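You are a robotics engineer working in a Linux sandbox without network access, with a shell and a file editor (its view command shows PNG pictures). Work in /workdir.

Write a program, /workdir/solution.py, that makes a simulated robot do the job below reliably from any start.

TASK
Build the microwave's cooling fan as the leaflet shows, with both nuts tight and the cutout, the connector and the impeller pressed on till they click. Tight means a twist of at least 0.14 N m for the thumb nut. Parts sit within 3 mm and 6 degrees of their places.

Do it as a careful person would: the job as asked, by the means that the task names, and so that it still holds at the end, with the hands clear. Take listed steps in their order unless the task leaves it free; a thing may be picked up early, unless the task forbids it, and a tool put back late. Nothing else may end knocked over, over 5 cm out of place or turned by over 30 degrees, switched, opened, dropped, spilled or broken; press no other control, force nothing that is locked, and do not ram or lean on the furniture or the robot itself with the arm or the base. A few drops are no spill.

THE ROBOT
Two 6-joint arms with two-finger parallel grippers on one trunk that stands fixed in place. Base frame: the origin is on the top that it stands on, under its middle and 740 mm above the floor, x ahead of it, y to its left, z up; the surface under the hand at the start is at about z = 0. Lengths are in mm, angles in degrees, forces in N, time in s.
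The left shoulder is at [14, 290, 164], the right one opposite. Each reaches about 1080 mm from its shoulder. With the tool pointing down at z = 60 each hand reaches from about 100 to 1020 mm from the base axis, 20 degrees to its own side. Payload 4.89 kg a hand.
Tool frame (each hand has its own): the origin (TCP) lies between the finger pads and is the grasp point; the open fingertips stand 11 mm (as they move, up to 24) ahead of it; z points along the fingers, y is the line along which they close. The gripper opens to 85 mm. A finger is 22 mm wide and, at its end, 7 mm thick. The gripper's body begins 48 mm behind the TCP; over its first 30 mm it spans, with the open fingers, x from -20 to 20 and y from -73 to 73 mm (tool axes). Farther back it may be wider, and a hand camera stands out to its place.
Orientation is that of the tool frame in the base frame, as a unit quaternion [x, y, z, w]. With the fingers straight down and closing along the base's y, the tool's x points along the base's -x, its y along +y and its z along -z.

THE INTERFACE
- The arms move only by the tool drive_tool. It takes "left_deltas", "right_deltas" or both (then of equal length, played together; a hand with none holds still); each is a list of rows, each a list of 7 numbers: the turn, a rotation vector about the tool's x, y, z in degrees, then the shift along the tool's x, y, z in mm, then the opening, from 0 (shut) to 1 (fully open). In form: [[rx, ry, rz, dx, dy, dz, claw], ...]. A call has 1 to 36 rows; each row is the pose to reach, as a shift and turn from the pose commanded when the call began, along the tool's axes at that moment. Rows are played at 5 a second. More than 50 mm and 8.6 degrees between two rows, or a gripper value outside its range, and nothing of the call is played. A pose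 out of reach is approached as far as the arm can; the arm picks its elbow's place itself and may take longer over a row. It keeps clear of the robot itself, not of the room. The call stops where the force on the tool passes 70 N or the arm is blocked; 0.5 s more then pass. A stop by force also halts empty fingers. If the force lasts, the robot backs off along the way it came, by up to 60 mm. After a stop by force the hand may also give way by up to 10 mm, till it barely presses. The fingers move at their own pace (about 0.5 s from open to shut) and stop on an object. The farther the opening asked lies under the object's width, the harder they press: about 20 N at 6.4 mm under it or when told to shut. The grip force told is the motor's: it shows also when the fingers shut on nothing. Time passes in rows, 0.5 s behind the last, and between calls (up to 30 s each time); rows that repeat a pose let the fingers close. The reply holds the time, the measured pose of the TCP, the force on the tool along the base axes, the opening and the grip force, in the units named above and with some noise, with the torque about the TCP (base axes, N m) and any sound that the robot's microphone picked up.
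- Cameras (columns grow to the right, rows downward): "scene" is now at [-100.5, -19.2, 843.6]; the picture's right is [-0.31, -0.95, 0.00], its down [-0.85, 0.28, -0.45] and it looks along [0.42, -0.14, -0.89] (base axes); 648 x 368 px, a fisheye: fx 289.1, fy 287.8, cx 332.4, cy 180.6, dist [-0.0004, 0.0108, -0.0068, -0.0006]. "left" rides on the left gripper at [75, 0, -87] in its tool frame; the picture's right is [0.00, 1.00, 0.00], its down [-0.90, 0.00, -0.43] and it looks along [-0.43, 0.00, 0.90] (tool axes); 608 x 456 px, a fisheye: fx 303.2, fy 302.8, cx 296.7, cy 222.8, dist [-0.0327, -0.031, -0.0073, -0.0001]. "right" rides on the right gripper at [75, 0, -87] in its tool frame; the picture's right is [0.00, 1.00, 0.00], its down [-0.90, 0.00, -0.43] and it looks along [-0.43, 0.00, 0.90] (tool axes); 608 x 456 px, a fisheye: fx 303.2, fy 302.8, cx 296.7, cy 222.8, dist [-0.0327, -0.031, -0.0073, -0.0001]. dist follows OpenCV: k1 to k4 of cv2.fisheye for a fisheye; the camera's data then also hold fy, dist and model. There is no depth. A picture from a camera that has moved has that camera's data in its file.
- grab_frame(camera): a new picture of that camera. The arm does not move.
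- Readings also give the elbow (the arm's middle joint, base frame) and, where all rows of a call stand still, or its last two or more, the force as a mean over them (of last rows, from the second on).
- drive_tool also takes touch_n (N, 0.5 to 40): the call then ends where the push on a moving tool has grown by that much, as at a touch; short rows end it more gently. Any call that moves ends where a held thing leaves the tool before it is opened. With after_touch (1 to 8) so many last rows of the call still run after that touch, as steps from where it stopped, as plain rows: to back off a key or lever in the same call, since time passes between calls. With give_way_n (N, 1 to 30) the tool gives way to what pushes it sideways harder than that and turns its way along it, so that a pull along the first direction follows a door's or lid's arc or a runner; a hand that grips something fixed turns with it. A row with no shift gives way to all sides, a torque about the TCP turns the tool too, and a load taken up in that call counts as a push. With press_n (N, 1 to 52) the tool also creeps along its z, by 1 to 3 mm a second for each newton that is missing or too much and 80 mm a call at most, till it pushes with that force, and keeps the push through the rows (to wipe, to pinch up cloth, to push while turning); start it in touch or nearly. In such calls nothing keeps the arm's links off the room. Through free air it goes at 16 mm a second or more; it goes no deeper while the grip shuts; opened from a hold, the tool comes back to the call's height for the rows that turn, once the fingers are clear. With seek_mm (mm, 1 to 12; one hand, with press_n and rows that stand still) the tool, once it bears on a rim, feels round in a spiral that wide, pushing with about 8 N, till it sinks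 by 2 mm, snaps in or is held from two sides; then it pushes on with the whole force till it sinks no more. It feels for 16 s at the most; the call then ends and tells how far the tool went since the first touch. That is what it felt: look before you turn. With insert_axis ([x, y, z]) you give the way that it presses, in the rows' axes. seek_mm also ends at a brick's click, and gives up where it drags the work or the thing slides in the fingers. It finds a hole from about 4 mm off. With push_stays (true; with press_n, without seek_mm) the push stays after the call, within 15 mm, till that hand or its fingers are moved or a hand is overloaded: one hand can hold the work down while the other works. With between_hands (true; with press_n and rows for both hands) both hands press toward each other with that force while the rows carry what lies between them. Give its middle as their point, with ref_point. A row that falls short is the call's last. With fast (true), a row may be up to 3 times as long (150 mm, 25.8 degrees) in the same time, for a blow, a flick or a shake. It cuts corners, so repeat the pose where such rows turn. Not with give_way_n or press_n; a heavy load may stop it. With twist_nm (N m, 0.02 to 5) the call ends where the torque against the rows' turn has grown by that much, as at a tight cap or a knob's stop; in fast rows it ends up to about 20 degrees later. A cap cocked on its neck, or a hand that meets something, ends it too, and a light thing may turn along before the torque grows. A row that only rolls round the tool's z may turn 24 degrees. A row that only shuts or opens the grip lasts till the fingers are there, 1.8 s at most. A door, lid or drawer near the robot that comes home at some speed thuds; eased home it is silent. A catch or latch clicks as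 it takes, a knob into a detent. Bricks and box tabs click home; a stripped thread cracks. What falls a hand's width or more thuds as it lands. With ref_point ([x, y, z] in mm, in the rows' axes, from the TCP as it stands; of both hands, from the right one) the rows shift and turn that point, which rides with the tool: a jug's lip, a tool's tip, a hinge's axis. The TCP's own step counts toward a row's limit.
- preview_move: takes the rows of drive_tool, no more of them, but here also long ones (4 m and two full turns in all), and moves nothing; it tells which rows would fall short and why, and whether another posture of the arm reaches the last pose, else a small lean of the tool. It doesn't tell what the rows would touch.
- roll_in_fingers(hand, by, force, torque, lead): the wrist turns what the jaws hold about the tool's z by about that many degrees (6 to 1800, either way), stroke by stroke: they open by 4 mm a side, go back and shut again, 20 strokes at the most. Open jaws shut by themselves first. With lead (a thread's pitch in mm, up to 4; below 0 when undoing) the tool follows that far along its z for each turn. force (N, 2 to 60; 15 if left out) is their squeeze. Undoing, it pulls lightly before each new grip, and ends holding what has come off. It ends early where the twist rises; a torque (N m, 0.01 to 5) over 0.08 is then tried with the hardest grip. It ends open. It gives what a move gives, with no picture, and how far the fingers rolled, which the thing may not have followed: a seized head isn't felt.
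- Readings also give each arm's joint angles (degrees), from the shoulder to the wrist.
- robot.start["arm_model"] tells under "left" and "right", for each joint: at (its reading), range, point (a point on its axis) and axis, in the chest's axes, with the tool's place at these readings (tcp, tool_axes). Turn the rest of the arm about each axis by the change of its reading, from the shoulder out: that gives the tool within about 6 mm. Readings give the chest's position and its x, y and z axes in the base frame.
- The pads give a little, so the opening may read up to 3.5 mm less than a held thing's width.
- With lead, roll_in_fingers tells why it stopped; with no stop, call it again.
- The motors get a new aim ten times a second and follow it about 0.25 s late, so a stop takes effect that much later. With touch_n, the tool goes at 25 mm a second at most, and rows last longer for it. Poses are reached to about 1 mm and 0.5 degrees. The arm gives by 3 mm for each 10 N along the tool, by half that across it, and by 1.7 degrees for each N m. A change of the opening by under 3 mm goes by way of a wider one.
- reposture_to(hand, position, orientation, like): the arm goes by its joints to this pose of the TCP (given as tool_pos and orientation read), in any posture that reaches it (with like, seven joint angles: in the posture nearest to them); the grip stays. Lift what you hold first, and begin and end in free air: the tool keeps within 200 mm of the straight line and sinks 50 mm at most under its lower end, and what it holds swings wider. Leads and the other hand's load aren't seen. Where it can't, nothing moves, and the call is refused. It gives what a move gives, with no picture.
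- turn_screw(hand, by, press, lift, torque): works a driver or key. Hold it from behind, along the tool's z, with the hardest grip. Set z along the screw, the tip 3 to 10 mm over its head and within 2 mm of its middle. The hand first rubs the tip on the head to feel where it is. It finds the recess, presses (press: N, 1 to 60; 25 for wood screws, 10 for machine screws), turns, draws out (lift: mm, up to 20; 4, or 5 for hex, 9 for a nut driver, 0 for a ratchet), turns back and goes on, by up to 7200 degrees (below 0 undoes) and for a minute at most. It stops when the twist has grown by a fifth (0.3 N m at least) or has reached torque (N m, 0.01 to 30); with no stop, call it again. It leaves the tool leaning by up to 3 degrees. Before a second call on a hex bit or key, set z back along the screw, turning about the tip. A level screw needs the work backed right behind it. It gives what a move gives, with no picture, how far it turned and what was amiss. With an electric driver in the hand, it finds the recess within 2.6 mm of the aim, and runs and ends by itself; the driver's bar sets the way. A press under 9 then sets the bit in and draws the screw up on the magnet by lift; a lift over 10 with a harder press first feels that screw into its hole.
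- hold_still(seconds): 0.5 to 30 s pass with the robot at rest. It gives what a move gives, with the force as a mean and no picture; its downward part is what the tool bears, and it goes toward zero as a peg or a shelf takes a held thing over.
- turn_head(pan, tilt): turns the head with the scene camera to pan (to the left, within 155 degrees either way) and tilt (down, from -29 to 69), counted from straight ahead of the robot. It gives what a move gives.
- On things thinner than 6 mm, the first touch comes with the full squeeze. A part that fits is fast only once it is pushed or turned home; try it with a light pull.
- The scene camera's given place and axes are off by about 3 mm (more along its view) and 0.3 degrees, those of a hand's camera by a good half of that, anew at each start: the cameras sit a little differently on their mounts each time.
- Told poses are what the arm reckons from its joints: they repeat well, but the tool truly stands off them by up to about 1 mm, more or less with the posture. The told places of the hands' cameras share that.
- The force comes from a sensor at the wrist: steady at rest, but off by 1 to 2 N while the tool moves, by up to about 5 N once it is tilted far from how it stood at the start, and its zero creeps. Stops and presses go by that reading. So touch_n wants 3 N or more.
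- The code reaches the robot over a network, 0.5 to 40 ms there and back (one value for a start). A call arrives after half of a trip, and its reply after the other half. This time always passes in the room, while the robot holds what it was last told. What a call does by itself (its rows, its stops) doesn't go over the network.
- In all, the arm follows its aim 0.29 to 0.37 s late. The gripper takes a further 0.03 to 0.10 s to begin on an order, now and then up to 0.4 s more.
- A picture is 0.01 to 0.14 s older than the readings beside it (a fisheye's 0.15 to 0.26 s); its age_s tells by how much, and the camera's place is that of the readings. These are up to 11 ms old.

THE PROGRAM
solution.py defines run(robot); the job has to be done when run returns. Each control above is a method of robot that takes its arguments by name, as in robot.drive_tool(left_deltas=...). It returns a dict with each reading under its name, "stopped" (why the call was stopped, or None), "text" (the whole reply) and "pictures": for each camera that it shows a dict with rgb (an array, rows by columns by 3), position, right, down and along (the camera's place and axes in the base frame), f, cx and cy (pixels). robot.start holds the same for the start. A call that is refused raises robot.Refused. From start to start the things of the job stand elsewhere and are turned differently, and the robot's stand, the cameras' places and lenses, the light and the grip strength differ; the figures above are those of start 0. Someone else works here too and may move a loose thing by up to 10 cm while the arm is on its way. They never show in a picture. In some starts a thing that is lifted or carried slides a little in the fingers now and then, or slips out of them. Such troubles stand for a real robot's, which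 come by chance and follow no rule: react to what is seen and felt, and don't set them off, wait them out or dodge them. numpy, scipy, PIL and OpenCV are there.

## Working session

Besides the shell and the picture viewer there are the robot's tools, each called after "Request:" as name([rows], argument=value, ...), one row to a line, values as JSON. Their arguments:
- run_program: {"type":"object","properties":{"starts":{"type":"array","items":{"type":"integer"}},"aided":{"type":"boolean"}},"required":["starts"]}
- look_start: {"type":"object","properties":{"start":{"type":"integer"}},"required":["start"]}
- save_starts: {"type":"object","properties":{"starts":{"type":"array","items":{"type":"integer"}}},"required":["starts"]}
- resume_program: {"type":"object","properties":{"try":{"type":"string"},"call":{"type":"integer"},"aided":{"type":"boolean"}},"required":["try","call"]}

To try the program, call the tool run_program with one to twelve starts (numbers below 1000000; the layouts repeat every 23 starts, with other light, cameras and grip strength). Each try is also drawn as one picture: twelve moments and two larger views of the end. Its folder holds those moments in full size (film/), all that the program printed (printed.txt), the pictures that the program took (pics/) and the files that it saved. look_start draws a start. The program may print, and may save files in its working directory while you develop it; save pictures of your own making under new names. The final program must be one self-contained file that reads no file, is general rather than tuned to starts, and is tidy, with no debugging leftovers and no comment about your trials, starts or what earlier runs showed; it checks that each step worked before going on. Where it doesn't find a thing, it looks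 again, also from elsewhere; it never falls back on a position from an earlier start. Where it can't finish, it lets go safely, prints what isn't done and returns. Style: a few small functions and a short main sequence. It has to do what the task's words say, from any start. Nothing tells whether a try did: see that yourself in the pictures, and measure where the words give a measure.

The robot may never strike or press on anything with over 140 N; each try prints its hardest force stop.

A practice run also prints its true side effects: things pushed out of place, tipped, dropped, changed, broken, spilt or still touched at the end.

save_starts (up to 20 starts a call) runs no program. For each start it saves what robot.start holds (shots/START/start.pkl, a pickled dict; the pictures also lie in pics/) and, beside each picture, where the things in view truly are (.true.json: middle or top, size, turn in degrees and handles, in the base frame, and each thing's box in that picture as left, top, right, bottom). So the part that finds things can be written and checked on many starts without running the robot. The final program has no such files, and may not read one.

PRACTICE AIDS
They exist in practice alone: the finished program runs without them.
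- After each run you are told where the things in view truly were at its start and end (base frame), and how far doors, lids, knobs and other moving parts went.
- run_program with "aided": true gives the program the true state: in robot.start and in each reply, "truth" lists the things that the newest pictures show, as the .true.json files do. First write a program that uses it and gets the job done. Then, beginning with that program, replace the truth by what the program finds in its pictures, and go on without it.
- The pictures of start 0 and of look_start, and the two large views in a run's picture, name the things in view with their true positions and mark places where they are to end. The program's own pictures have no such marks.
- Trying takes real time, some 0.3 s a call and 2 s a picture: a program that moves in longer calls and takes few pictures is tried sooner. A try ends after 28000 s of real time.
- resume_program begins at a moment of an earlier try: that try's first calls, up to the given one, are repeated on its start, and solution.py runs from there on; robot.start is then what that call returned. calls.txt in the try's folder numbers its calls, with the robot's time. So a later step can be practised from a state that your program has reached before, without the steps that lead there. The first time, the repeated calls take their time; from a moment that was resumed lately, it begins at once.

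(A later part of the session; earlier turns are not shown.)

```bash
cd /workdir; cat src/a_geom.py src/b_edges.py src/c_parts.py
```

```text
"""Builds the microwave's cooling fan with two arms, guided by the hand cameras and by touch."""
import collections
import contextlib
import functools
import itertools

import cv2
import numpy as np
from scipy import ndimage
from scipy.spatial import KDTree
from scipy.spatial.transform import Rotation

# ---------------------------------------------------------------- poses (4 x 4 matrices, mm and degrees)


def pose(at=(0, 0, 0), yaw=0.0, turn=None):
    """The pose at a point, turned about z by yaw, or by the rotation vector turn."""
    T = np.eye(4)
    T[:3, :3] = cv2.Rodrigues(np.radians((0, 0, yaw) if turn is None else turn))[0]
    T[:3, 3] = at
    return T


DOWN = pose(turn=(0, 180, 0))
inv = np.linalg.inv
norm = np.linalg.norm


def apply(T, points):
    return np.asarray(points, float) @ T[:3, :3].T + T[:3, 3]


def shifted(T, x=0.0, y=0.0, z=0.0):
    return pose((x, y, z)) @ T


def turn_of(T):
    return Rotation.from_matrix(T[:3, :3]).as_rotvec(degrees=True)


def yaw_of(T):
    return np.degrees(np.arctan2(-T[0, 1], T[1, 1]))


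def bearing(way):
    return np.degrees(np.arctan2(way[1], way[0]))


def tilt_of(T):
    return np.degrees(np.arccos(np.clip(T[2, 2], -1, 1)))


def wrap(angle, period=360):
    return (angle + period / 2) % period - period / 2


def unit(angle):
    return np.stack([np.cos(np.radians(angle)), np.sin(np.radians(angle)), 0 * np.asarray(angle)], -1)


# ---------------------------------------------------------------- shapes and their fit to pictures


class Shape:
    """A thing made of upright tubes (x, y, inner radius, outer radius, z0, z1), boxes
    (x0, x1, y0, y1, z0, z1) and further lines, with points along its edges."""

    def __init__(self, tubes=(), boxes=(), lines=(), step=1.5, sheets=()):
        self.tubes, self.boxes, self.step = tubes, boxes, step
        lines = list(lines)
        for x, y, inner, outer, z0, z1 in tubes:
            lines += [circle(x, y, outer, z0), circle(x, y, outer, z1)] + [circle(x, y, inner, z1)] * bool(inner)
        for x0, x1, y0, y1, z0, z1 in boxes:
            lines += [oblong(x0, x1, y0, y1, z) for z in (z0, z1)]
            lines += [[(x, y, z0), (x, y, z1)] for x in (x0, x1) for y in (y0, y1)]
        self.points, self.tangents = self.sample(lines)
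        self.size = norm(np.ptp(self.points, axis=0))
        low, high = self.points.min(0), self.points.max(0)
        self.middle = np.r_[self.points[:, :2].mean(0), (low[2] + high[2]) / 2]
        grid = np.mgrid[tuple(slice(a + 0.1, b, 3) for a, b in zip(low, high))].reshape(3, -1).T
        self.cloud = np.vstack([self.points, *sheets, grid[self.holds(grid, 0) & ~self.holds(grid, -3)]])

    def sample(self, lines):
        points, tangents = [np.zeros((0, 3))], [np.zeros((0, 3))]
        for line in map(np.array, lines):
            run = np.r_[0, np.cumsum(norm(np.diff(line, axis=0), axis=1))]
            count = max(int(run[-1] / self.step + 0.37), 1)
            at = (np.arange(count) + 0.5) * run[-1] / count
            a, b = (np.stack([np.interp(at + d, run, c) for c in line.T], 1) for d in (-0.05, 0.05))
            points.append((a + b) / 2)
            tangents.append((b - a) * 10)
        return np.vstack(points), np.vstack(tangents)

    def holds(self, points, margin=-0.25):
        """Which points lie within the shape, grown by the margin."""
        x, y, z = np.moveaxis(points, -1, 0)
        hit = np.zeros(x.shape, bool)
        for cx, cy, inner, outer, z0, z1 in self.tubes:
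            r = np.hypot(x - cx, y - cy)
            hit |= (r < outer + margin) & (r > inner - margin - (inner == 0)) & (z > z0 - margin) & (z < z1 + margin)
        for x0, x1, y0, y1, z0, z1 in self.boxes:
            hit |= ((x > x0 - margin) & (x < x1 + margin) & (y > y0 - margin) & (y < y1 + margin)
                    & (z > z0 - margin) & (z < z1 + margin))
        return hit

    def hides(self, points, eye):
        """Which points the shape hides from the eye."""
        way = eye - points
        way /= norm(way, axis=1, keepdims=True)
        return self.holds(points[:, None] + way[:, None] * (np.linspace(0, 1, 48) ** 2 * self.size)[:, None]).any(1)

    def edges(self, eye):
        """Points and tangents of all edges, with the tubes' outlines as the eye sees them."""
        lines = []
        for x, y, _, r, z0, z1 in self.tubes:
            toward = np.degrees(np.arctan2(eye[1] - y, eye[0] - x))
            spread = np.degrees(np.arccos(min(r / (np.hypot(eye[0] - x, eye[1] - y) + 1e-6), 1)))
            lines += [[r * unit(toward + s) + (x, y, z) for z in (z0, z1)] for s in (spread, -spread)]
        points, tangents = self.sample(lines)
        return np.vstack([self.points, points]), np.vstack([self.tangents, tangents])


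class Turned(Shape):
    """A shape at the pose T."""

    def __init__(self, shape, T):
        self.shape, self.T, self.size = shape, T, shape.size
        self.points, self.cloud, self.middle = (apply(T, points) for points in (shape.points, shape.cloud, shape.middle))

    def holds(self, points):
        return self.shape.holds(apply(inv(self.T), points))

    def edges(self, eye):
        points, tangents = self.shape.edges(apply(inv(self.T), eye))
        return apply(self.T, points), tangents @ self.T[:3, :3].T


def circle(x, y, r, z, start=0, end=360):
    return r * unit(np.linspace(start, end, 73)) + (x, y, z)


def oblong(x0, x1, y0, y1, z):
    return [(x0, y0, z), (x1, y0, z), (x1, y1, z), (x0, y1, z), (x0, y0, z)]


def fingertip(opening):
    """How far the fingertips stand ahead of the tool's origin."""
    return np.sqrt(57.15 ** 2 - (opening / 2 - 4.9) ** 2) - 32.8


def gripper_boxes(opening):
    """Boxes round the pads, the fingers, their links and the palm, in the tool frame."""
    y, tip = opening / 2, fingertip(opening)
    half = [(11, y, y + 7.5, tip - 38, tip), (11, y + 7, y + 14, tip - 45, tip - 18), (14, y, y + 32, tip - 58, tip - 33),
            (20, y / 2, y / 2 + 50, -62, tip - 50), (24, 0, 60, -80, -48)]
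    return [(-x, x, *sorted((s * y0, s * y1)), z0, z1) for x, y0, y1, z0, z1 in half for s in (1, -1)]


def corners(box):
    return np.array([(x, y, z) for x in box[:2] for y in box[2:4] for z in box[4:]], float)


THING, GREY, BLACK, GOLD, RED, WOOD, EDGE = range(7)


class View:
    """A fisheye picture with the camera's pose and a mask of the pixels that the gripper leaves free."""

    def __init__(self, picture, mount=np.eye(4), tool=None, opening=0):
        self.lens = {key: picture[key] for key in ("f", "fy", "cx", "cy", "dist")}
        self.image = cv2.GaussianBlur(picture["rgb"].astype(np.float32), (0, 0), 0.6)
        axes = Rotation.from_matrix(np.stack([picture[key] for key in ("right", "down", "along")], 1))
        self.told = pose(picture["position"], turn=axes.as_rotvec(degrees=True))
        self.camera = self.told @ mount
        self.free = np.zeros(self.image.shape[:2], np.uint8)
        cv2.circle(self.free, (int(picture["cx"]), int(picture["cy"])), int(0.47 * self.free.shape[1]), 1, -1)
        self.free[:3] = self.free[-3:] = 0
        if tool is not None:
            self.free[-50:] = 0
            for box in gripper_boxes(opening):
                hull = cv2.convexHull(self.pixels(apply(tool, corners(box))).round().astype(np.int32))
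                cv2.fillConvexPoly(self.free, hull, 0)

    def grain(self):
        """For each pixel: how clear an edge runs there, with the doubled angle of its normal."""
        slope = np.stack(np.gradient(self.image, axis=(1, 0)), -1)
        grain = doubled(slope).sum(2) / ((slope ** 2).sum((2, 3))[..., None] + 6 ** 2)
        return cv2.GaussianBlur(grain * self.free[..., None], (0, 0), 1.0)

    def colours(self):
        """For each pixel, how far it is of each colour (0 to 255), judged against the mat. What is not mat is THING."""
        shades = np.log(self.image + 8)
        pixels = np.stack(np.mgrid[:shades.shape[1]:6, :shades.shape[0]:6], -1).reshape(-1, 2)
        sample = read(shades, pixels[self.sees(pixels) & (self.rays(pixels)[:, 2] < -0.6)])
        green = 2 * sample[:, 1] - sample[:, 0] - sample[:, 2]
        red, light, blue = np.moveaxis(shades - np.median(sample[green > np.percentile(green, 90) - 0.1], 0), -1, 0)
        red, blue = red - light, blue - light
        thing = np.max([ramp(red + blue, 0.04, 0.17), ramp(red, 0.08, 0.2), ramp(red, 0.03, 0.1) * ramp(light, 0.25, 0.45)], 0)
        plain = thing * ramp(red - blue, 0.35, 0.15)
        black = plain * ramp(light, -0.25, -0.55)
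        gold = ramp(blue, -0.2, -0.45) * thing
        ruby = ramp(red + blue, 0.35, 0.65)
        wood = ramp(red, 0.2, 0.3) * (1 - ruby) * ramp(blue, -0.5, -0.35)
        return (255 * np.dstack([thing, plain - black, black, gold, ruby, wood, norm(self.grain, axis=2)])).astype(np.uint8)

    def bend(self, angle):
        return np.polyval([*self.lens["dist"][::-1], 1], angle ** 2)

    def pixels(self, points):
        x, y, z = np.moveaxis(apply(inv(self.camera), points), -1, 0)
        r = np.hypot(x, y) + 1e-9
        angle = np.minimum(np.arctan2(r, z), 1.4)
        scale = angle * self.bend(angle) / r
        lens = self.lens
        return np.stack([lens["cx"] + lens["f"] * scale * x, lens["cy"] + lens["fy"] * scale * y], -1)

    def rays(self, pixels):
        lens = self.lens
        xy = (np.asarray(pixels, float) - (lens["cx"], lens["cy"])) / (lens["f"], lens["fy"])
        angle = r = norm(xy, axis=-1, keepdims=True) + 1e-9
        for _ in range(10):
            angle = r / self.bend(np.minimum(angle, 1.2))
        return np.concatenate([xy * np.sin(angle) / r, np.cos(angle)], -1) @ self.camera[:3, :3].T

    def sees(self, pixels):
        return read(self.free, pixels, cv2.INTER_NEAREST) > 0


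def read(image, pixels, how=cv2.INTER_LINEAR):
    """The image's values at a list or a table of pixels."""
    table = pixels.astype(np.float32).reshape(len(pixels), -1, 2)
    return cv2.remap(image, table, None, how).reshape(pixels.shape[:-1] + image.shape[2:])


def ramp(value, start, end):
    return np.clip((value - start) / (end - start), 0, 1)


def doubled(ways):
    x, y = ways[..., 0], ways[..., 1]
    return np.stack([x * x - y * y, 2 * x * y], -1)


def seek_edges(image, pixels, normals, reach):
    """For each pixel: how far along its normal the likeliest edge lies, and how clear that is (0 to 1)."""
    steps = np.arange(-reach - 1, reach + 1.01, 0.5)
    across = pixels[:, None] + steps[:, None] * normals[:, None]
    along = normals[:, None, ::-1] * (1, -1)
    profile = sum(read(image, across + d * along, cv2.INTER_CUBIC) for d in (-1, 0, 1)) / 3
    slope = norm(profile[:, 2:] - profile[:, :-2], axis=2)
    before, here, after, steps = slope[:, :-2], slope[:, 1:-1], slope[:, 2:], steps[2:-2]
    merit = ((here >= before) & (here > after)) * np.sqrt(here) * np.exp(-(steps / reach) ** 2)
    best = np.arange(len(pixels)), merit.argmax(1)
    a, b, c = before[best], here[best], after[best]
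    found = merit[best] > 0
    offset = steps[best[1]] + 0.25 * (a - c) / np.minimum(a - 2 * b + c, -1e-6)
    return found * offset, found * b ** 2 / (b ** 2 + 8 ** 2)


def outline(shape, T, view, covers=()):
    """The shape's edge points that the view shows, their pixels, the pixels' slopes by the points, and the normals."""
    eye = view.camera[:3, 3]
    points, tangents = shape.edges(apply(inv(T), eye))
    shown = view.sees(view.pixels(apply(T, points)))
    for cover, at in [(shape, T), *covers]:
        shown[shown] = ~cover.hides(apply(inv(at) @ T, points[shown]), apply(inv(at), eye))
    points, tangents = apply(T, points[shown]), tangents[shown] @ T[:3, :3].T
    pixels = view.pixels(points)
    slopes = np.stack([view.pixels(points + 0.01 * axis) - pixels for axis in np.eye(3)], 2) / 0.01
    along = np.einsum("nij,nj->ni", slopes, tangents)
    return points, pixels, slopes, along[:, ::-1] * (1, -1) / (norm(along, axis=1, keepdims=True) + 1e-9)


def scan(shape, poses, views, span, count=3, covers=()):
    """Shifts each of the poses about over the table, by up to the span; returns those that meet the most edges."""
    shifts = np.mgrid[-span:span + 1, -span:span + 1, :1].reshape(3, -1).T
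    scores = np.zeros((len(poses), len(shifts)))
    for (k, T), view in itertools.product(enumerate(poses), views):
        _, pixels, slopes, normals = outline(shape, T, view, covers)
        if len(pixels):
            grain = read(view.grain, pixels[:, None] + shifts @ slopes.transpose(0, 2, 1))
            scores[k] += np.einsum("nsk,nk->s", grain, doubled(normals)) / max(len(pixels), 20)
    cube = scores.reshape(len(poses), 2 * span + 1, -1)
    peaks = np.where(cube == ndimage.maximum_filter(cube, (1, 3, 3)), cube, -9).ravel().argsort()[::-1][:count]
    return [shifted(poses[peak // len(shifts)], *shifts[peak % len(shifts)]) for peak in peaks]


def edge_terms(shape, T, view, reach, covers):
    """Edge offsets in one view, their weights, and their slopes by a motion of the thing and of the camera."""
    points, pixels, slopes, normals = outline(shape, T, view, covers)
    if not len(points):
        return np.zeros(0), np.zeros(0), np.zeros((0, 12))
    offsets, weights = seek_edges(view.image, pixels, normals, reach)
    pull = np.einsum("ni,nij->nj", normals, slopes)

    def by_motion(frame):
        local = pull @ frame[:3, :3]
        return np.hstack([local, np.radians(np.cross(apply(inv(frame), points), local))])

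    return offsets, weights, np.hstack([by_motion(T), -by_motion(view.camera)])


def fit(shape, T, views, spread, reaches=(6, 4, 3, 2, 1.5, 1.5), covers=(), pivot=np.eye(4)):
    """Moves the pose T till the shape's edges lie on those in the views; returns it with the share of edges met.
    The spread tells how far it may shift and turn in the frame T @ pivot. With six figures more, the views'
    cameras are corrected on their mount too."""
    stiffness = 1 / np.r_[spread, np.zeros(12 - len(spread))].clip(1e-4) ** 2
    total, lever = np.zeros(12), np.eye(12)
    back = inv(pivot)[:3, :3]
    lever[:3, :3] = lever[3:6, 3:6] = back.T
    lever[:3, 3:6] = np.radians(np.cross(pivot[:3, 3], back).T)
    for reach in reaches:
        offsets, weights, slopes = map(np.concatenate, zip(*(edge_terms(shape, T, v, reach, covers) for v in views)))
        slopes, step = slopes @ lever, np.zeros(12)
        for _ in range(4):
            trust = weights / (1 + ((offsets - slopes @ step) / (0.3 * reach)) ** 2) ** 2
            step = np.linalg.solve(slopes.T @ (slopes * trust[:, None]) + np.diag(stiffness),
                                   slopes.T @ (trust * offsets) - stiffness * total)
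        total += step
        T = T @ pivot @ pose(step[:3], turn=step[3:6]) @ inv(pivot)
        for view in views if len(spread) > 6 else ():
            view.camera = view.camera @ pose(step[6:9], turn=step[9:])
    return T, np.sum(weights * (abs(offsets) < 1)) / max(len(offsets), 20)


def share_met(shape, T, view):
    return fit(shape, T, [view], (0.5, 0.5, 0.5), (2, 1.5))[1]


# ---------------------------------------------------------------- the fan's parts, each with its origin under its axis

PLATE_OUTLINE = np.vstack([circle(x, y, 8.2, 20, a, a + 90) for x, y, a in
                           ((57.8, 61.8, 0), (-69.8, 61.8, 90), (-69.8, -61.8, 180), (57.8, -61.8, 270))] + [[(66, 61.8, 20)]])
BASE = Shape(boxes=[(-86.8, 74.8, -84.6, 84.6, 0, 17.5), (34.4, 48.1, -15.8, 15.8, 20, 31)], lines=[PLATE_OUTLINE], step=3)
BRIDGE = Shape([(0, 0, 7.3, 12.5, 0, 8), (0, 30, 2.8, 8, 4, 8), (0, -30, 2.8, 8, 4, 8)],
               [(-7, 7, 10, 26.5, 4, 8), (-7, 7, -26.5, -10, 4, 8)], [circle(0, 0, 7.3, 8)])
BRIDGE_BACK = Shape([(0, 0, 3, 12.5, 0, 8), (30, 0, 2.8, 8, 4, 8), (-30, 0, 2.8, 8, 4, 8)],
                    [(10, 26.5, -7, 7, 4, 8), (-26.5, -10, -7, 7, 4, 8)])
BUSH = Shape([(0, 0, 2.6, 7, 0, 11.6)], step=1)
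SPACER = Shape([(0, 0, 2.7, 6, 0, 11.6)], step=1)
STATOR = Shape(boxes=[(-22, 50, -38, 38, 0, 16), (25.3, 56.3, 22.4, 25, -8.5, 23.7), (25.3, 56.3, -25, -22.4, -8.5, 23.7),
                      (27, 54, -22.6, 22.6, -6, 23.7), (29.7, 52.5, 2.5, 20.5, 23.7, 28), (29.7, 52.5, -20.5, -2.5, 23.7, 28)],
               lines=[circle(0, 0, 15.7, 16), circle(0, 30, 2.85, 16), circle(0, -30, 2.85, 16),
                      oblong(31.8, 50.4, 4.6, 18.4, 28), oblong(31.8, 50.4, -18.4, -4.6, 28)], step=2)
ROTOR = Shape([(0, 0, 0, 2.5, 0, 76), (0, 0, 0, 14.4, 17, 33.2), (0, 0, 0, 7.3, 33.2, 43)])
NUT = Shape([(0, 0, 2.9, 10.5, 6.1, 15), (0, 0, 0, 5, 0, 6.1)], step=1)
NUT_BACK = Shape([(0, 0, 0, 10.5, 0, 8.7), (0, 0, 2.7, 5, 8.7, 15)], step=1)
CUTOUT = Shape(boxes=[(-9, 9, -6.5, 6.5, 0, 16.7)], lines=[circle(0, 0, 4.5, 17.8)], step=1)
STUB = [(x, 0, 13.5) for x in (12, 14, 16)]
CONNECTOR = Shape(boxes=[(-9, 9, -6.7, 6.7, 0, 17.2)], step=1, sheets=[STUB])
BLADE = [r * unit(angle) + (0, 0, z) for r, angle, z in
         ((13, -28, 14.2), (46.5, -27.1, 14.3), (56.3, -13.6, 17.8), (56.3, 13.6, 24.8), (46.5, 27.1, 28.1), (13, 28, 28))]
IMPELLER = Shape([(0, 0, 0, 12.9, 12, 40), (0, 0, 0, 4.6, 0, 12)],
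                 lines=[apply(pose(yaw=yaw), BLADE) for yaw in range(0, 360, 72)], step=2,
                 sheets=[np.linspace(*apply(pose(yaw=yaw), [a, b]), 12) for yaw in range(0, 360, 72) for k in (0, 1)
                         for a, b in np.linspace((BLADE[k], BLADE[5 - k]), (BLADE[k + 1], BLADE[4 - k]), 10 - 7 * k)])
LEGS = 66.6 * unit(np.array([180, 60, -60]))
SHROUD = Shape([(0, 0, 58.7, 61.5, 78, 104)] + [(x, y, 0, 6.5, 0, 104) for x, y, _ in LEGS], step=3)


FIXTURE = Shape([(0, y, 0, 2.5, 20, 83) for y in (30, -30)] + [(x, y, 0, 2.5, 20, 33) for x, y, _ in LEGS],
                [(-87, 75, -85, 85, 15, 20), (34, 48, -16, 16, 20, 31), (44, 75, -115, -85, 0, 21), (-13, 13, -107, 107, 4, 9)],
                [oblong(-87, 75, -85, 85, z) for z in (0, 5, 10)], step=3)
FITTINGS = np.vstack([FIXTURE.cloud[FIXTURE.cloud[:, 2] > 21.5]] + [circle(x, y, 3, 21) for x in (54, -66) for y in (58, -58)])
LEAFLET = Shape(lines=[[(s / 2, -218, s * 0.866), (s / 2, 218, s * 0.866)] for s in range(0, 310, 6)], step=6)
LEAFLET_EDGE = Shape(lines=[[(40, -210, 69), (0, -210, 0), (0, 210, 0), (40, 210, 69)]], step=4)
POSTS = [Shape(lines=[circle(x, y, r, z) for z in range(0, 200, 5)], step=5)
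         for x, y, r in ((60, 420, 76), (60, -420, 76), (0, 0, 55))]


def lying(shape, tilt=0, roll=0, z=0, yaw=0):
    """The shape rolled about its axis, tipped about y, turned, and laid on the height z with its middle over the origin."""
    T = pose(yaw=yaw) @ pose(turn=(0, tilt, 0)) @ pose(yaw=roll)
    return shifted(T, *-apply(T, shape.middle)[:2], z - apply(T, shape.points)[:, 2].min())


def up_to(lean):
    return sorted(range(-lean, lean + 1, 15), key=abs)


# A way to take a part: the point that the fingertips reach down to, the tool's yaw, the width between the pads, a cost,
# the span that the fingers have to pass if that is wider, the tool's leans, how far the shutting fingers turn the part,
# and whether the grip is rough and only serves to move the part.
Grip = collections.namedtuple("Grip", "point yaw width cost span leans turn rough", defaults=[0, 0, up_to(45), 0, False])


class Kind:
    """A sort of part: how many there are, its shape, the turn after which it looks the same (0 if it is round),
    the weights of its colours, its grips, how far the tool may lean to fit it, the ways it may lie
    (tilt, roll, height), its red spots, and points on the stub of its lead."""

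    def __init__(self, name, count, shape, period, colours, grips, lean, rests=((0, 0, 0),), red=(), stub=()):
        self.name, self.count, self.shape, self.period, self.colours = name, count, shape, period, colours
        self.grips, self.lean, self.red, self.stub = grips, lean, np.reshape(red, (-1, 3)), np.reshape(stub, (-1, 3))
        self.rests = [lying(shape, *rest) for rest in rests]
        self.spins = [pose(yaw=yaw) for yaw in range(0, 360, period or 15)]
        self.large, self.stride = shape.size > 90, min(600 / shape.size, 15)
        self.upright, self.falls, self.put = self, [], self.rests[0]

    def may_fall(self, shape, rest, period, width, flip, point=(0, 0, 1.8)):
        """Adds a way to lie after a fall, as a kind of its own that is put down tipped by the flip, nearer to upright."""
        shape = Turned(shape, lying(shape, *rest))
        grips = [Grip(point, yaw, width, leans=up_to(60), rough=True) for yaw in (0, 180)]
        fall = Kind(self.name, 0, shape, period, self.colours, grips, 0, stub=apply(shape.T, self.stub))
        fall.upright, fall.put = self, lying(shape, flip, z=6)
        self.falls.append(fall)


def askew(grip, turn, span):
    """The grip on a part with flat sides, begun askew by this turn."""
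    return [grip._replace(cost=grip.cost + turn / 4, span=span, turn=sign * turn) for sign in (1, -1)]


def round_grips(z, width):
    """Grips on a small round part: in the middle of the pads, or near their edge."""
    return [Grip((x, 0, z), 0, width, abs(x), leans=up_to(15 if x else 45)) for x in (0, 5, -5)]


bridge = Kind("bearing bridge", 2, BRIDGE, 180, {GREY: 1, BLACK: 0.6},
              [Grip((0, 0, 1.8), 90, 25)] + [Grip((0, 0, 1.8), 90 + sign * off, 25, off / 4, span, rough=True)
                                             for off, span in ((22, 28), (45, 44), (66, 72)) for sign in (1, -1)], 15)
bush = Kind("bronze bush", 2, BUSH, 0, {THING: 0.6, GOLD: 0.7, RED: -0.3}, round_grips(6.5, 14), 30)
spacer = Kind("nylon spacer", 4, SPACER, 0, {GREY: 1, GOLD: -1}, round_grips(3, 12), 45)
stator = Kind("stator", 1, STATOR, 360, {THING: 0.7, GOLD: -1, WOOD: -0.3},
              [Grip((18, 0, z), yaw, 76, z - 3) for yaw in (0, 180) for z in (3, 8)]
              + [Grip((17, 0, 7), yaw, 78.5, 10, rough=True) for yaw in (90, -90)], 0,
              [(-10, 0, 0), (0, 0, 10)], [(x, y, 26) for x in (31, 41, 51) for y in (4, 19)])
rotor = Kind("rotor", 1, ROTOR, 0, {GREY: 1, BLACK: 0.5},
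             [Grip((0, 0, 35.5), 0, 14.6, leans=up_to(30)), Grip((0, 0, 46), 0, 5, 6),
              Grip((-6, 0, 14), 0, 28.8, leans=[90], rough=True)], 45, [(0, 0, 0), (0, 0, 10), (90, 0, 0)])
nut = Kind("thumb nut", 2, NUT, 0, {THING: 0.7, GOLD: 0.4, RED: -1, BLACK: -0.5, WOOD: -0.4},
           [Grip((0, 0, 8.5), 0, 20), Grip((5, 0, 1.8), 0, 20, 1, rough=True)], 0)
connector = Kind("motor connector", 1, CONNECTOR, 360, {BLACK: 1.1, GREY: 0.8},
                 [way for grip in (Grip((0, 0, 7), 0, 13), Grip((0, 0, 7), 180, 13)) for way in (grip, *askew(grip, 25, 20))],
                 30, stub=STUB)
cutout = Kind("thermal cutout", 1, CUTOUT, 180, {THING: 0.4, RED: 1},
              [Grip((0, 0, 7), 90, 18), Grip((0, 0, 7), 0, 13, 5), *askew(Grip((0, 0, 7), 0, 13, 5), 30, 21)], 15)
impeller = Kind("impeller", 1, IMPELLER, 72, {GOLD: 0.6, THING: 0.5, WOOD: -0.3}, [Grip((0, 0, 31), yaw, 26) for yaw in (0, 24, 48)], 15,
                [(0, 0, 0), (0, 0, 10)])
shroud = Kind("fan shroud", 1, SHROUD, 120, {BLACK: 1.2, GREY: 0.4},
              [Grip(60.1 * unit(angle) + (0, 0, 95.5), angle + yaw, 2.5, abs(angle) / 10)
               for angle in (0, 15, -15, 30, -30) for yaw in (90, -90)], 15, [(0, 0, 0), (78, 0, 0), (78, 60, 0)])
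KINDS = [impeller, stator, shroud, bridge, rotor, cutout, nut, connector, bush, spacer]

bridge.may_fall(BRIDGE_BACK, [0], 180, 25, -110, (-2, 0, 1.8))
bush.may_fall(BUSH, [90], 180, 14, -75)
spacer.may_fall(SPACER, [90], 180, 12, -75)
nut.may_fall(NUT, [90], 360, 20, -90, (5, 0, 4))
nut.may_fall(NUT_BACK, [0], 0, 20, -90)
cutout.may_fall(CUTOUT, [90], 360, 13, -90, (2, 0, 3))
cutout.may_fall(CUTOUT, [90, 90], 360, 18, -90, (2, 0, 3))
cutout.may_fall(CUTOUT, [180], 180, 13, -90, (2, 0, 3))
connector.may_fall(CONNECTOR, [90, 180], 360, 13, -90, (2, 0, 3))
connector.may_fall(CONNECTOR, [180, 180], 360, 13, -90, (2, 0, 3))
connector.may_fall(CONNECTOR, [90, 90, 0, -90], 360, 17.5, -90, (1, 0, 3))
connector.may_fall(CONNECTOR, [90, -90, 0, 90], 360, 17.5, -90, (1, 0, 3))


class Part:
    """One part: its pose, how surely it was seen, the width by which it is held, and grasps that failed on it."""

    def __init__(self, kind, T, score=np.inf, width=0.0, moved=False):
        self.kind, self.T, self.score, self.width = kind, T, score, width
        self.failed, self.moved = [], moved

    @property
    def cloud(self):
        return apply(self.T, self.kind.shape.cloud)

    @property
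    def middle(self):
        return apply(self.T, self.kind.shape.middle)

    @property
    def doubtful(self):
        return self.score < 1.3

    def failures(self, tool):
        return sum(norm(turn_of(inv(T) @ tool)) < 20 for T in self.failed)
```

```bash
cd /workdir; cat src/d_find.py src/e_hand.py
```

```text
# ---------------------------------------------------------------- finding things by their colours

CELL = 2.5
LEVELS = (0, 10, 20)  # the heights of the mat, of the wooden rests and of the base
TABLE = (-20, 700, -860, 720)


class Map:
    """The colours that several views show at the points of a grid over the table, level by level.
    Decoys are places at which something has been mistaken for a part."""

    def __init__(self, views, window=TABLE, decoys=()):
        self.decoys = decoys
        self.views, self.masks = views, [cv2.erode(view.free, np.ones((13, 13))) for view in views]
        x, y = np.mgrid[window[0]:window[1]:CELL, window[2]:window[3]:CELL]
        self.grid, self.allowed, self.levels = np.dstack([x, y, 0 * x]), np.ones(x.shape, bool), {}

    def hide(self, cloud):
        """Leaves out the pixels that this cloud covers."""
        for view, mask in zip(self.views, self.masks):
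            spots = np.zeros_like(mask)
            pixels = view.pixels(cloud).astype(int)
            pixels = pixels[((pixels >= 0) & (pixels < mask.shape[::-1])).all(1)]
            spots[pixels[:, 1], pixels[:, 0]] = 1
            size = int(2400 / np.percentile(norm(cloud - view.camera[:3, 3], axis=1), 20)) | 1
            mask[cv2.dilate(spots, np.ones((size, size))) > 0] = 0
        self.levels = {}

    def level(self, z):
        """Each colour at this height, as a mean over the views that look down on it."""
        z = max(6 * round(z / 6), 6)
        if z not in self.levels:
            total, weights = np.zeros((*self.allowed.shape, 7), np.float32), np.full((*self.allowed.shape, 1), 1e-3)
            for view, mask in zip(self.views, self.masks):
                x, y, height = view.camera[:3, 3] - (0, 0, z)
                steep = height / np.sqrt((self.grid[:, :1, 0] - x) ** 2 + (self.grid[:1, :, 1] - y) ** 2 + height ** 2) - 0.5
                for box in ndimage.find_objects((steep > 0) * 1):
                    pixels = view.pixels(self.grid[box] + (0, 0, z))
                    weight = read(mask, pixels, cv2.INTER_NEAREST) * (steep[box].clip(0) * 500 / height) ** 2
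                    total[box] += read(view.colours, pixels) * weight[..., None].astype(np.float32)
                    weights[box] += weight[..., None]
            self.levels[z] = np.pad(np.moveaxis(total / weights, 2, 0).astype(np.uint8), ((0, 0), (100, 100), (100, 100)))
        return self.levels[z]

    def mean(self, points, weights):
        """For each cell: the weighted colours at the points, shifted to that cell, on average."""
        (rows, columns), sums = self.allowed.shape, np.zeros((len(weights), *self.allowed.shape), np.uint16)
        for (x, y, z), (total, colour) in itertools.product(points, list(zip(sums, weights))):
            i, j = 100 + round(x / CELL), 100 + round(y / CELL)
            total += self.level(z)[colour, i:i + rows, j:j + columns]
        return sum(total * np.float32(weight / 255 / max(len(points), 1)) for total, weight in zip(sums, weights.values()))

    def search(self, cloud, weights, yaws, count, red=np.zeros((0, 3))):
        """The best places and yaws for a cloud of these colours with bare mat or wood around it, as (score, pose)."""
        inside, outside = marks(cloud)
        around = {EDGE: -1} if EDGE in weights else {THING: -0.3} if len(red) else {THING: -0.8, WOOD: 0.6}
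        terms = (inside, weights), (red, {RED: 1}), (outside, around)
        best, turn, found = np.full(self.allowed.shape, -9.0), np.zeros(self.allowed.shape), []
        for yaw in yaws:
            score = sum(self.mean(apply(pose(yaw=yaw), points), wanted) for points, wanted in terms)
            better = self.allowed & (score > best)
            best[better], turn[better] = score[better], yaw
        for _ in range(count):
            cell = np.unravel_index(best.argmax(), best.shape)
            found.append((best[cell], pose(self.grid[cell], turn[cell])))
            best[norm(self.grid - self.grid[cell], axis=2) < 15] = -9
        return found

    def patches(self, colour, height):
        """Points at this height over all cells of this colour."""
        return self.grid[self.mean([(0, 0, 6)], {colour: 1}) > 0.6] + (0, 0, height)


def spread_out(points, count):
    """So many of the points, each as far as may be from the others."""
    picked, gaps = [], norm(points - points.mean(0), axis=1)
    for _ in range(count):
        picked.append(points[gaps.argmax()])
        gaps = np.minimum(gaps, norm(points - picked[-1], axis=1)) if len(picked) > 1 else norm(points - picked[0], axis=1)
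    return np.array(picked)


def marks(cloud):
    """Some points a little within the cloud, and some a little beside it."""
    tree, flat = KDTree(cloud), KDTree(cloud[:, :2])
    inside = np.array([cloud[near].mean(0) for near in tree.query_ball_point(spread_out(cloud, 32), 8)])
    around = np.vstack([inside + 14 * unit(angle) for angle in range(0, 360, 30)])
    return inside, spread_out(around[flat.query(around[:, :2])[0] > 7], 32)


def nearest(views, T, count=3):
    """The views that show the pose best."""
    seeing = [view for view in views if view.sees(view.pixels(T[None, :3, 3]))[0]]
    return sorted(seeing, key=lambda view: norm(view.camera[:3, 3] - T[:3, 3]))[:count]


def bare(kind, T, views):
    """The share of the points on the stub of a lead at which some view shows a greener or lighter shade than the part's."""
    if not len(kind.stub):
        return 0.0
    points, signs = np.vstack([apply(T, kind.shape.middle) + (0, 0, 7), apply(T, kind.stub)]), []
    for view in views:
        pixels = view.pixels(points)
        shades = np.log(read(view.image, pixels) + 8)
        red, green, blue = (shades[1:] - shades[0]).T
        signs += [sign * view.sees(pixels[1:]) for sign in (ramp(2 * green - red - blue, 0.1, 0.25), ramp(green, 0.6, 0.9))]
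    return np.max(signs, 0).mean()


def settle(kind, T, views):
    """Fits a part that lies close to the pose T to the views; returns the pose and the share of edges met."""
    shape = kind.shape
    if kind.large or tilt_of(T) > 45:
        return max((fit(shape, T, views, (4, 4, 4, 5, 5, 5), (*wide, 4, 3, 2, 1.5, 1.5), pivot=pose(shape.middle))
                    for wide in ((), (12, 9, 6))), key=lambda pair: pair[1])
    T, share = fit(shape, T, views, (3, 3, 0, 0, 0, 10 * bool(kind.period)), (4, 3, 2, 1.5))
    return T, share - 0.003 * min(T[2, 3], LEVELS[-1]) - 0.25 * bare(kind, T, views[:2])


def best_fit(kind, T, views):
    """Finds a part within some mm of the pose T, however it is turned; returns the pose and the share of edges met."""
    views, shape = nearest(views, T), kind.shape
    if not views:
        return T, 0.0
    middle = pose(apply(T, shape.middle))
    turns = [pose(yaw=yaw) for yaw in np.arange(0, kind.period or 1, kind.stride)]
    poses = [middle @ turn @ inv(middle) @ T if kind.period == 360 else T @ turn for turn in turns]
    if tilt_of(T) > 45:
        poses = [middle @ pose(yaw=yaw) @ inv(middle) @ start for start in poses[::3] for yaw in (-8, 0, 8, 172, 180, 188)]
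    elif not kind.large:
        poses = [shifted(start, z=level - T[2, 3]) for start in poses for level in LEVELS]
    starts = scan(shape, poses, views, 10, 30 if kind is not kind.upright else 8 if len(kind.stub) else 3)
    return max((settle(kind, start, views) for start in [T, *starts]), key=lambda pair: pair[1])


def propped(part, views):
    """The part as it would stand best if its lead kept it tilted."""
    shape, middle, parts = part.kind.shape, pose(part.middle), []
    for turn in [(0, 0, 0), *20 * unit(np.arange(0, 360, 60))]:
        T = middle @ pose(turn=turn) @ inv(middle) @ part.T
        T = shifted(T, z=part.T[2, 3] - apply(T, shape.points)[:, 2].min())
        T, share = fit(shape, T, views, (4, 4, 2, 10, 10, 10), (9, 6, 4, 3, 2, 1.5, 1.5), pivot=pose(shape.middle))
        afloat = abs(apply(T, shape.points)[:, 2].min() - part.T[2, 3])
        parts.append(Part(part.kind, T, share - 0.25 * bare(part.kind, T, views) - 0.02 * afloat - 0.08))
    return max(parts, key=lambda part: part.score)


def recognise(kind, T, views, upset):
    """The part near the pose T; if its sort is among the upset ones, in whichever way it lies."""
    usual = kind.upright
    parts = [Part(way, *best_fit(way, T, views)) for way in [usual, *usual.falls * (usual in upset)]]
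    if usual in upset and len(usual.stub) and max(part.score for part in parts) > 0.25:
        parts += [propped(part, nearest(views, T, 2)) for part in parts]
    favour = 0.12 if len(usual.stub) else 0.03
    return max(parts, key=lambda part: part.score + 0.02 * (part.kind is kind) + favour * (part.kind is usual))


def candidates(kind, chart, wanted, upset, on_base=False):
    """Parts of this kind that the chart may show; the search ends once as many as are wanted are beyond doubt.
    On the base, a part shows by its edges rather than by its colour."""
    guesses, found, weights = [], [], {EDGE: 2} if on_base else kind.colours
    for rest in [shifted(rest, z=LEVELS[-1] * on_base) for rest in kind.rests]:
        period = kind.period if tilt_of(rest) < 45 else 360
        yaws = np.arange(0, period or 1, max(kind.stride, 6))
        guesses += [(score, T @ rest) for score, T in
                    chart.search(apply(rest, kind.shape.cloud), weights, yaws, wanted + 8, apply(rest, kind.red))]
    for score, T in sorted(guesses, key=lambda guess: -guess[0]):
        if score > 0.12 and sum(part.score > 1.4 for part in distinct(found)) < wanted:
            part = recognise(kind, T, chart.views, upset)
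            part.score += min(score, 0.7) - 0.2 * any(norm(part.middle - decoy) < 30 for decoy in chart.decoys)
            found.append(part)
    return found


def distinct(parts):
    """The surest part at each place, the surest of all first."""
    kept = []
    for part in sorted(parts, key=lambda part: -part.score):
        if all(norm(other.middle - part.middle) > 13 for other in kept):
            kept.append(part)
    return kept


def identify(chart, wanted, fixture, upset):
    """Finds the wanted parts ({kind: how many}) in the chart: the large ones first, and then what the others hid."""
    found, small = [], [cutout, nut, connector, bush, spacer]
    for kinds, least in (([impeller], 1), ([stator], 1.1), ([shroud], 0.85), ([bridge], 1.1), ([rotor], 1.1), (small, 1.1),
                         ([bridge, rotor, *small], 1)):
        if shroud in kinds:
            chart.hide(fixture)
        for part in distinct([part for kind in kinds if wanted[kind] for part in candidates(kind, chart, wanted[kind], upset)]):
            if part.score > least and wanted[part.kind.upright]:
                wanted[part.kind.upright] -= 1
                found.append(part)
                chart.hide(part.cloud)
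    return found


def fit_base(T, views):
    """Finds the bolted base within some mm of the pose T; returns the pose and the share of edges met."""
    poses = [T @ pose((0, 0, z - T[2, 3]), yaw) for z in range(-12, 13, 4) for yaw in np.linspace(-3, 3, 5)]
    starts = scan(BASE, poses, views, 14)
    return max((fit(BASE, start, views, (3, 3, 3, 0, 0, 2), (4, 3, 2)) for start in starts), key=lambda pair: pair[1])


def fit_mount(T, views):
    """From views all round the base: its pose, the correction of the camera's mount, and the share of edges met."""
    seen, before = [fit_base(T, [view])[0] for view in views], views[0].camera
    T = pose(np.mean(seen, 0)[:3, 3] * (1, 1, 0), np.median([yaw_of(S) for S in seen]))
    shift = np.mean([(T - S)[:3, 3] @ view.camera[:3, :3] for S, view in zip(seen, views)], 0)
    for view in views:
        view.camera = view.camera @ pose(shift)
    T, share = fit(BASE, T, views, (3, 3, 0, 0, 0, 1, 2, 2, 2, 0.25, 0.25, 0.25), (4, 3, 2, 2, 1.5, 1.5))
    return T, inv(before) @ views[0].camera, share


def find_fixture(views):
    chart = Map(views, (120, 480, -420, 420))
    guesses = chart.search(FIXTURE.cloud[FIXTURE.cloud[:, 2] < 25], {GREY: 1, BLACK: 1}, np.arange(-42, 43, 3), 2)
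    return max((fit_base(T, nearest(views, T)) for _, T in guesses), key=lambda pair: pair[1])


def find_leaflet(views):
    """The pose of the leaflet's lower edge, which lies beyond the base."""
    chart = Map(views)
    chart.allowed = abs(chart.grid[..., 0] - 510) < 100
    T = chart.search(LEAFLET.cloud[LEAFLET.cloud[:, 2] < 40], {THING: 1}, np.arange(-30, 31, 2), 1)[0][1]
    return scan(LEAFLET_EDGE, [T @ pose(yaw=yaw) for yaw in np.arange(-2, 2.1, 0.5)], views, 28, 1)[0]


# ---------------------------------------------------------------- room to move

BODY = [(-42, 42, -42, 42, -190, -80), (40, 100, -28, 28, -120, -66), (-60, 60, -60, 60, -305, -180)]
MARGINS = (1, 2, 4, 8, 14)


def skin(box, step):
    """Points all over the faces of a box."""
    grid = np.stack(np.meshgrid(*(np.linspace(a, b, int((b - a) / step) + 2) for a, b in zip(box[::2], box[1::2]))), -1)
    return grid[((grid == box[::2]) | (grid == box[1::2])).any(-1)]


@functools.lru_cache(None)
def hand_points(opening):
    """Points on the fingertips, and on the rest of the hand, in the tool frame."""
    boxes = gripper_boxes(opening)
    return (np.vstack([skin(box, 3.5) for box in boxes[:4]]),
            np.vstack([skin(box, 8) for box in boxes[4:]] + [skin(box, 14) for box in BODY]))


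def placed(poses, points):
    """The points at each of the poses."""
    poses = np.array(poses)
    return points @ poses[:, :3, :3].transpose(0, 2, 1) + poses[:, None, :3, 3]


class Relief:
    """The heights of what stands on the table, in cells of 1 mm, grown sideways by each of the margins."""

    def __init__(self, points):
        heights = np.zeros((TABLE[1] - TABLE[0], TABLE[3] - TABLE[2]), np.int16)
        self.last = np.array(heights.shape) - 1
        np.maximum.at(heights, self.cells(points), points[:, 2].round().astype(np.int16))
        self.grown = {}
        for margin, more in zip(MARGINS, np.diff(MARGINS, prepend=0)):
            disc = cv2.getStructuringElement(cv2.MORPH_ELLIPSE, (2 * more + 1,) * 2)
            heights = self.grown[margin] = cv2.dilate(heights, disc)

    def cells(self, points):
        return tuple(np.rint(points[..., k] - TABLE[2 * k]).astype(int).clip(0, self.last[k]) for k in (0, 1))

    def depth(self, points, margin, floor=0):
        """How deep the points lie under the relief at the worst."""
        return (np.maximum(self.grown[margin][self.cells(points)], floor) - points[..., 2]).max(-1)

    def room(self, tools, opening):
        """For each tool pose: the widest margin that the hand keeps there, or 0 if it does not fit."""
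        tips, rest = (placed(tools, points) for points in hand_points(round(opening)))
        return np.max([margin * ((self.depth(tips, margin) < -0.4) & (self.depth(rest, wider) < -4))
                       for margin, wider in zip(MARGINS, (4, 8, 14, 14))], 0)


# ---------------------------------------------------------------- the hands

OFFSET = 133.3  # how far the wrist stands to the side of the plane in which an arm folds
WRIST = (0, 0, -242)  # the wrist's centre in the tool frame
SHOULDER = np.array([(x, y, 160 - np.sqrt(62 ** 2 - x * x)) for x in range(-60, 61, 8) for y in range(80, 205, 8)])
FOREARM = np.array([(x, y, -np.sqrt(50 ** 2 - x * x)) for x in range(-48, 49, 16) for y in range(-50, 190, 16)])


class Trouble(Exception):
    """A step did not work out."""


class Lost(Trouble):
    """A part is no longer where it was thought to be."""

    def __init__(self, part, what):
        super().__init__(f"a {part.kind.name} {what}")
        self.part = part


class Moved(Lost):
    """A part has gone from its place without having been touched."""


def line(A, B, step=42.0):
    """Poses from A to B along a straight line, no farther apart than a row may be."""
    shift, turn = B[:3, 3] - A[:3, 3], turn_of(inv(A) @ B)
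    count = int(max(norm(shift) / step, norm(turn) / 8.2)) + 1
    return [shifted(A @ pose(turn=turn * k / count), *(shift * k / count)) for k in range(1, count + 1)]


def through(poses, step=48.0):
    return [T for A, B in zip(poses, poses[1:]) for T in line(A, B, step)]


def thinned(poses, count):
    return poses[::-1][::(len(poses) - 1) // count + 1][::-1]


class Hand:
    """One arm with its gripper and its camera. It knows where it finds the base, the pose of its load
    in the tool frame, and the tool's pose when that was picked up (origin)."""

    def __init__(self, robot, name):
        self.robot, self.name = robot, name
        self.side = 1 if name == "left" else -1
        self.foot = np.array(robot.start["arm_model"][name]["point"][0][:2])
        self.home = self.tool_at([35 * self.side, 560, 640, 0, 0, 0, 0])
        self.mount = np.eye(4)
        self.base = self.load = self.origin = None
        self.clicked = False
        self.note(robot.start)
        self.aim = self.opening

    def note(self, reply):
        turn = Rotation.from_quat(reply[self.name + "_orientation"]).as_rotvec(degrees=True)
        self.tool = pose(reply[self.name + "_tool_pos"], turn=turn)
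        self.opening = reply[self.name + "_opening"]
        self.clicked |= any(sound in str(reply.get("heard")) for sound in ("snap", "click"))
        return reply

    def rows(self, poses):
        deltas = [inv(self.tool) @ T for T in poses]
        claw = np.clip(self.aim / 85, 0, 1)
        return np.array([[*turn_of(D), *D[:3, 3], claw] for D in deltas])

    def drive(self, poses, opening=None, **options):
        """Plays the poses; tells whether the hand got through them all."""
        self.aim = self.aim if opening is None else opening
        for k in range(0, len(poses), 36):
            rows = self.rows(poses[k:k + 36]).tolist()
            reply = self.note(self.robot.drive_tool(**{self.name + "_deltas": rows}, **options))
            if reply["stopped"] or "out of reach" in reply["text"]:
                return False
        return True

    def move(self, goal, step=42.0, **options):
        return self.drive(line(self.tool, goal, step), **options)

    def grip(self, opening):
        self.drive([self.tool] * 2, opening)

    def press(self, force, **options):
        """Pushes straight down, however the tool leans."""
        self.drive([self.tool] * 3, press_n=force, insert_axis=(-self.tool[2, :3]).tolist(), **options)

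    def can_reach(self, poses):
        rows = self.rows(thinned(poses, 36))
        for last, turn in zip(rows[:, :3], rows[1:, :3]):
            if norm(turn - last) > 180:
                turn *= 1 - 360 / norm(turn)
        return "every row is in reach" in self.robot.preview_move(**{self.name + "_deltas": rows.tolist()})["text"]

    def look(self):
        self.note(self.robot.hold_still(seconds=0.5))
        return View(self.robot.grab_frame(camera=self.name)["pictures"][self.name], self.mount, self.tool, self.opening)

    def stance(self, T):
        """A tool pose as the arm's heading, the wrist's reach and height, its roll, and the tool's lean."""
        x, y, z = apply(T, WRIST) - (*self.foot, 0)
        reach = np.sqrt(max(x * x + y * y - OFFSET ** 2, 1))
        heading = np.degrees(np.arctan2(y, x) + self.side * np.arctan2(OFFSET, reach))
        heading = wrap(heading - 30 * self.side) + 30 * self.side
        yaw = yaw_of(T)
        return np.array([heading, reach, z, wrap(yaw - heading), *turn_of(pose(yaw=-yaw) @ T @ DOWN)])

    def tool_at(self, stance):
        heading, reach, z, roll, *lean = stance
        wrist = (*self.foot, z) + reach * unit(heading) + OFFSET * unit(heading - 90 * self.side)
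        return pose(wrist, heading + roll) @ pose(turn=lean) @ DOWN @ inv(pose(WRIST))

    def sweep(self, A, B):
        """Poses from A to B that swing round the arm's foot and keep the wrist off its stops."""
        a, b = self.stance(A), self.stance(B)
        fine = [self.tool_at(a + f * (b - a)) for f in np.linspace(0, 1, 9)]
        steps = [inv(P) @ Q for P, Q in zip(fine, fine[1:])]
        count = int(8 * max(max(norm(D[:3, 3]) / 40, norm(turn_of(D)) / 7.8) for D in steps)) + 1
        return [self.tool_at(a + k / count * (b - a)) for k in range(count + 1)]

    def shoulder_clears(self, heading, relief):
        """Whether the shoulder's housing passes over everything as the arm turns to this heading."""
        turns = [pose((*self.foot, 0), yaw) for yaw in np.linspace(0, heading, 6)]
        return relief.depth(placed(turns, SHOULDER * (1, -self.side, 1)), 4).max() < 0

    def forearm(self, T):
        """Points under the wrist's housing and the forearm's end."""
        heading = self.stance(T)[0]
        link = np.cross(unit(heading + 90), T[:3, 2])
        return apply(pose(apply(T, WRIST) + 100 * link / norm(link), heading), FOREARM * (1, self.side, 1))

    def gap(self, T):
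        """How far the fingertips, fully open, would stand from the axis of the arm's foot."""
        return norm(apply(T, [(0, 47, 5), (0, -47, 5)])[:, :2] - self.foot, axis=1).min()

    def up(self, T):
        """The way to rise by 1 mm: straight up, but back along the tool where the arm's foot is near."""
        return np.r_[T[:2, 2] / T[2, 2] * np.clip((170 - self.gap(T)) / 30, 0, 1), 1]

    def raised(self, poses, relief, floor=20):
        """The poses, raised till the hand and its load pass well over everything."""
        points = [*hand_points(round(self.aim)), *hand_points(round(self.opening))] + ([self.load.cloud] if self.load else [])
        for _ in range(2):
            cloud = np.hstack([placed(poses, np.vstack(points)), [self.forearm(T) for T in poses]])
            lifts = (relief.depth(cloud, 14, floor) + 18).clip(0)
            poses = [shifted(T, *(lift * self.up(T))) for T, lift in zip(poses, ndimage.maximum_filter1d(lifts, 3))]
        return poses

    def above(self, T, relief):
        return self.raised([T], relief)[0]

    def route(self, start, goal, relief):
        """Poses that rise from the start, swing over the goal and sink to it. An empty hand goes high on a long way."""
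        floor = 105 if norm(goal[:2, 3] - start[:2, 3]) > 80 and not self.load else 20
        return through([start, *self.raised(self.sweep(start, goal), relief, floor), goal])

    def travel(self, goal, relief):
        """Goes over everything to the goal; the fingers change their opening only once they are clear."""
        aim = self.aim
        if not self.load and abs(aim - self.opening) > 4:
            self.move(self.above(self.tool, relief), opening=self.opening)
        self.aim = aim
        arrived = self.drive(self.route(self.tool, goal, relief))
        self.check_load()
        if not arrived:
            raise Trouble(f"the {self.name} arm did not get through")

    def carry(self, goal, relief):
        """Takes the load over the goal and lets it down to there, gently."""
        self.travel(self.above(goal, relief), relief)
        self.move(goal, step=5, touch_n=8)
        self.check_load()

    def look_from(self, goal, relief):
        self.travel(self.above(goal, relief), relief)
        return self.look()

    def check_load(self):
        if self.load and self.opening < 1.2:
            lost, self.load = Part(self.load.kind, self.tool @ self.load.T), None
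            self.move(shifted(self.tool, *(35 * self.up(self.tool))), step=10)
            raise Lost(lost, "has slipped from the fingers")

    def let_go(self, width):
        """Opens the fingers a little wider than this and draws them up."""
        self.grip(min(width + 7, 85))
        self.load = None
        self.drive(line(self.tool, shifted(self.tool, z=20), 7))
```

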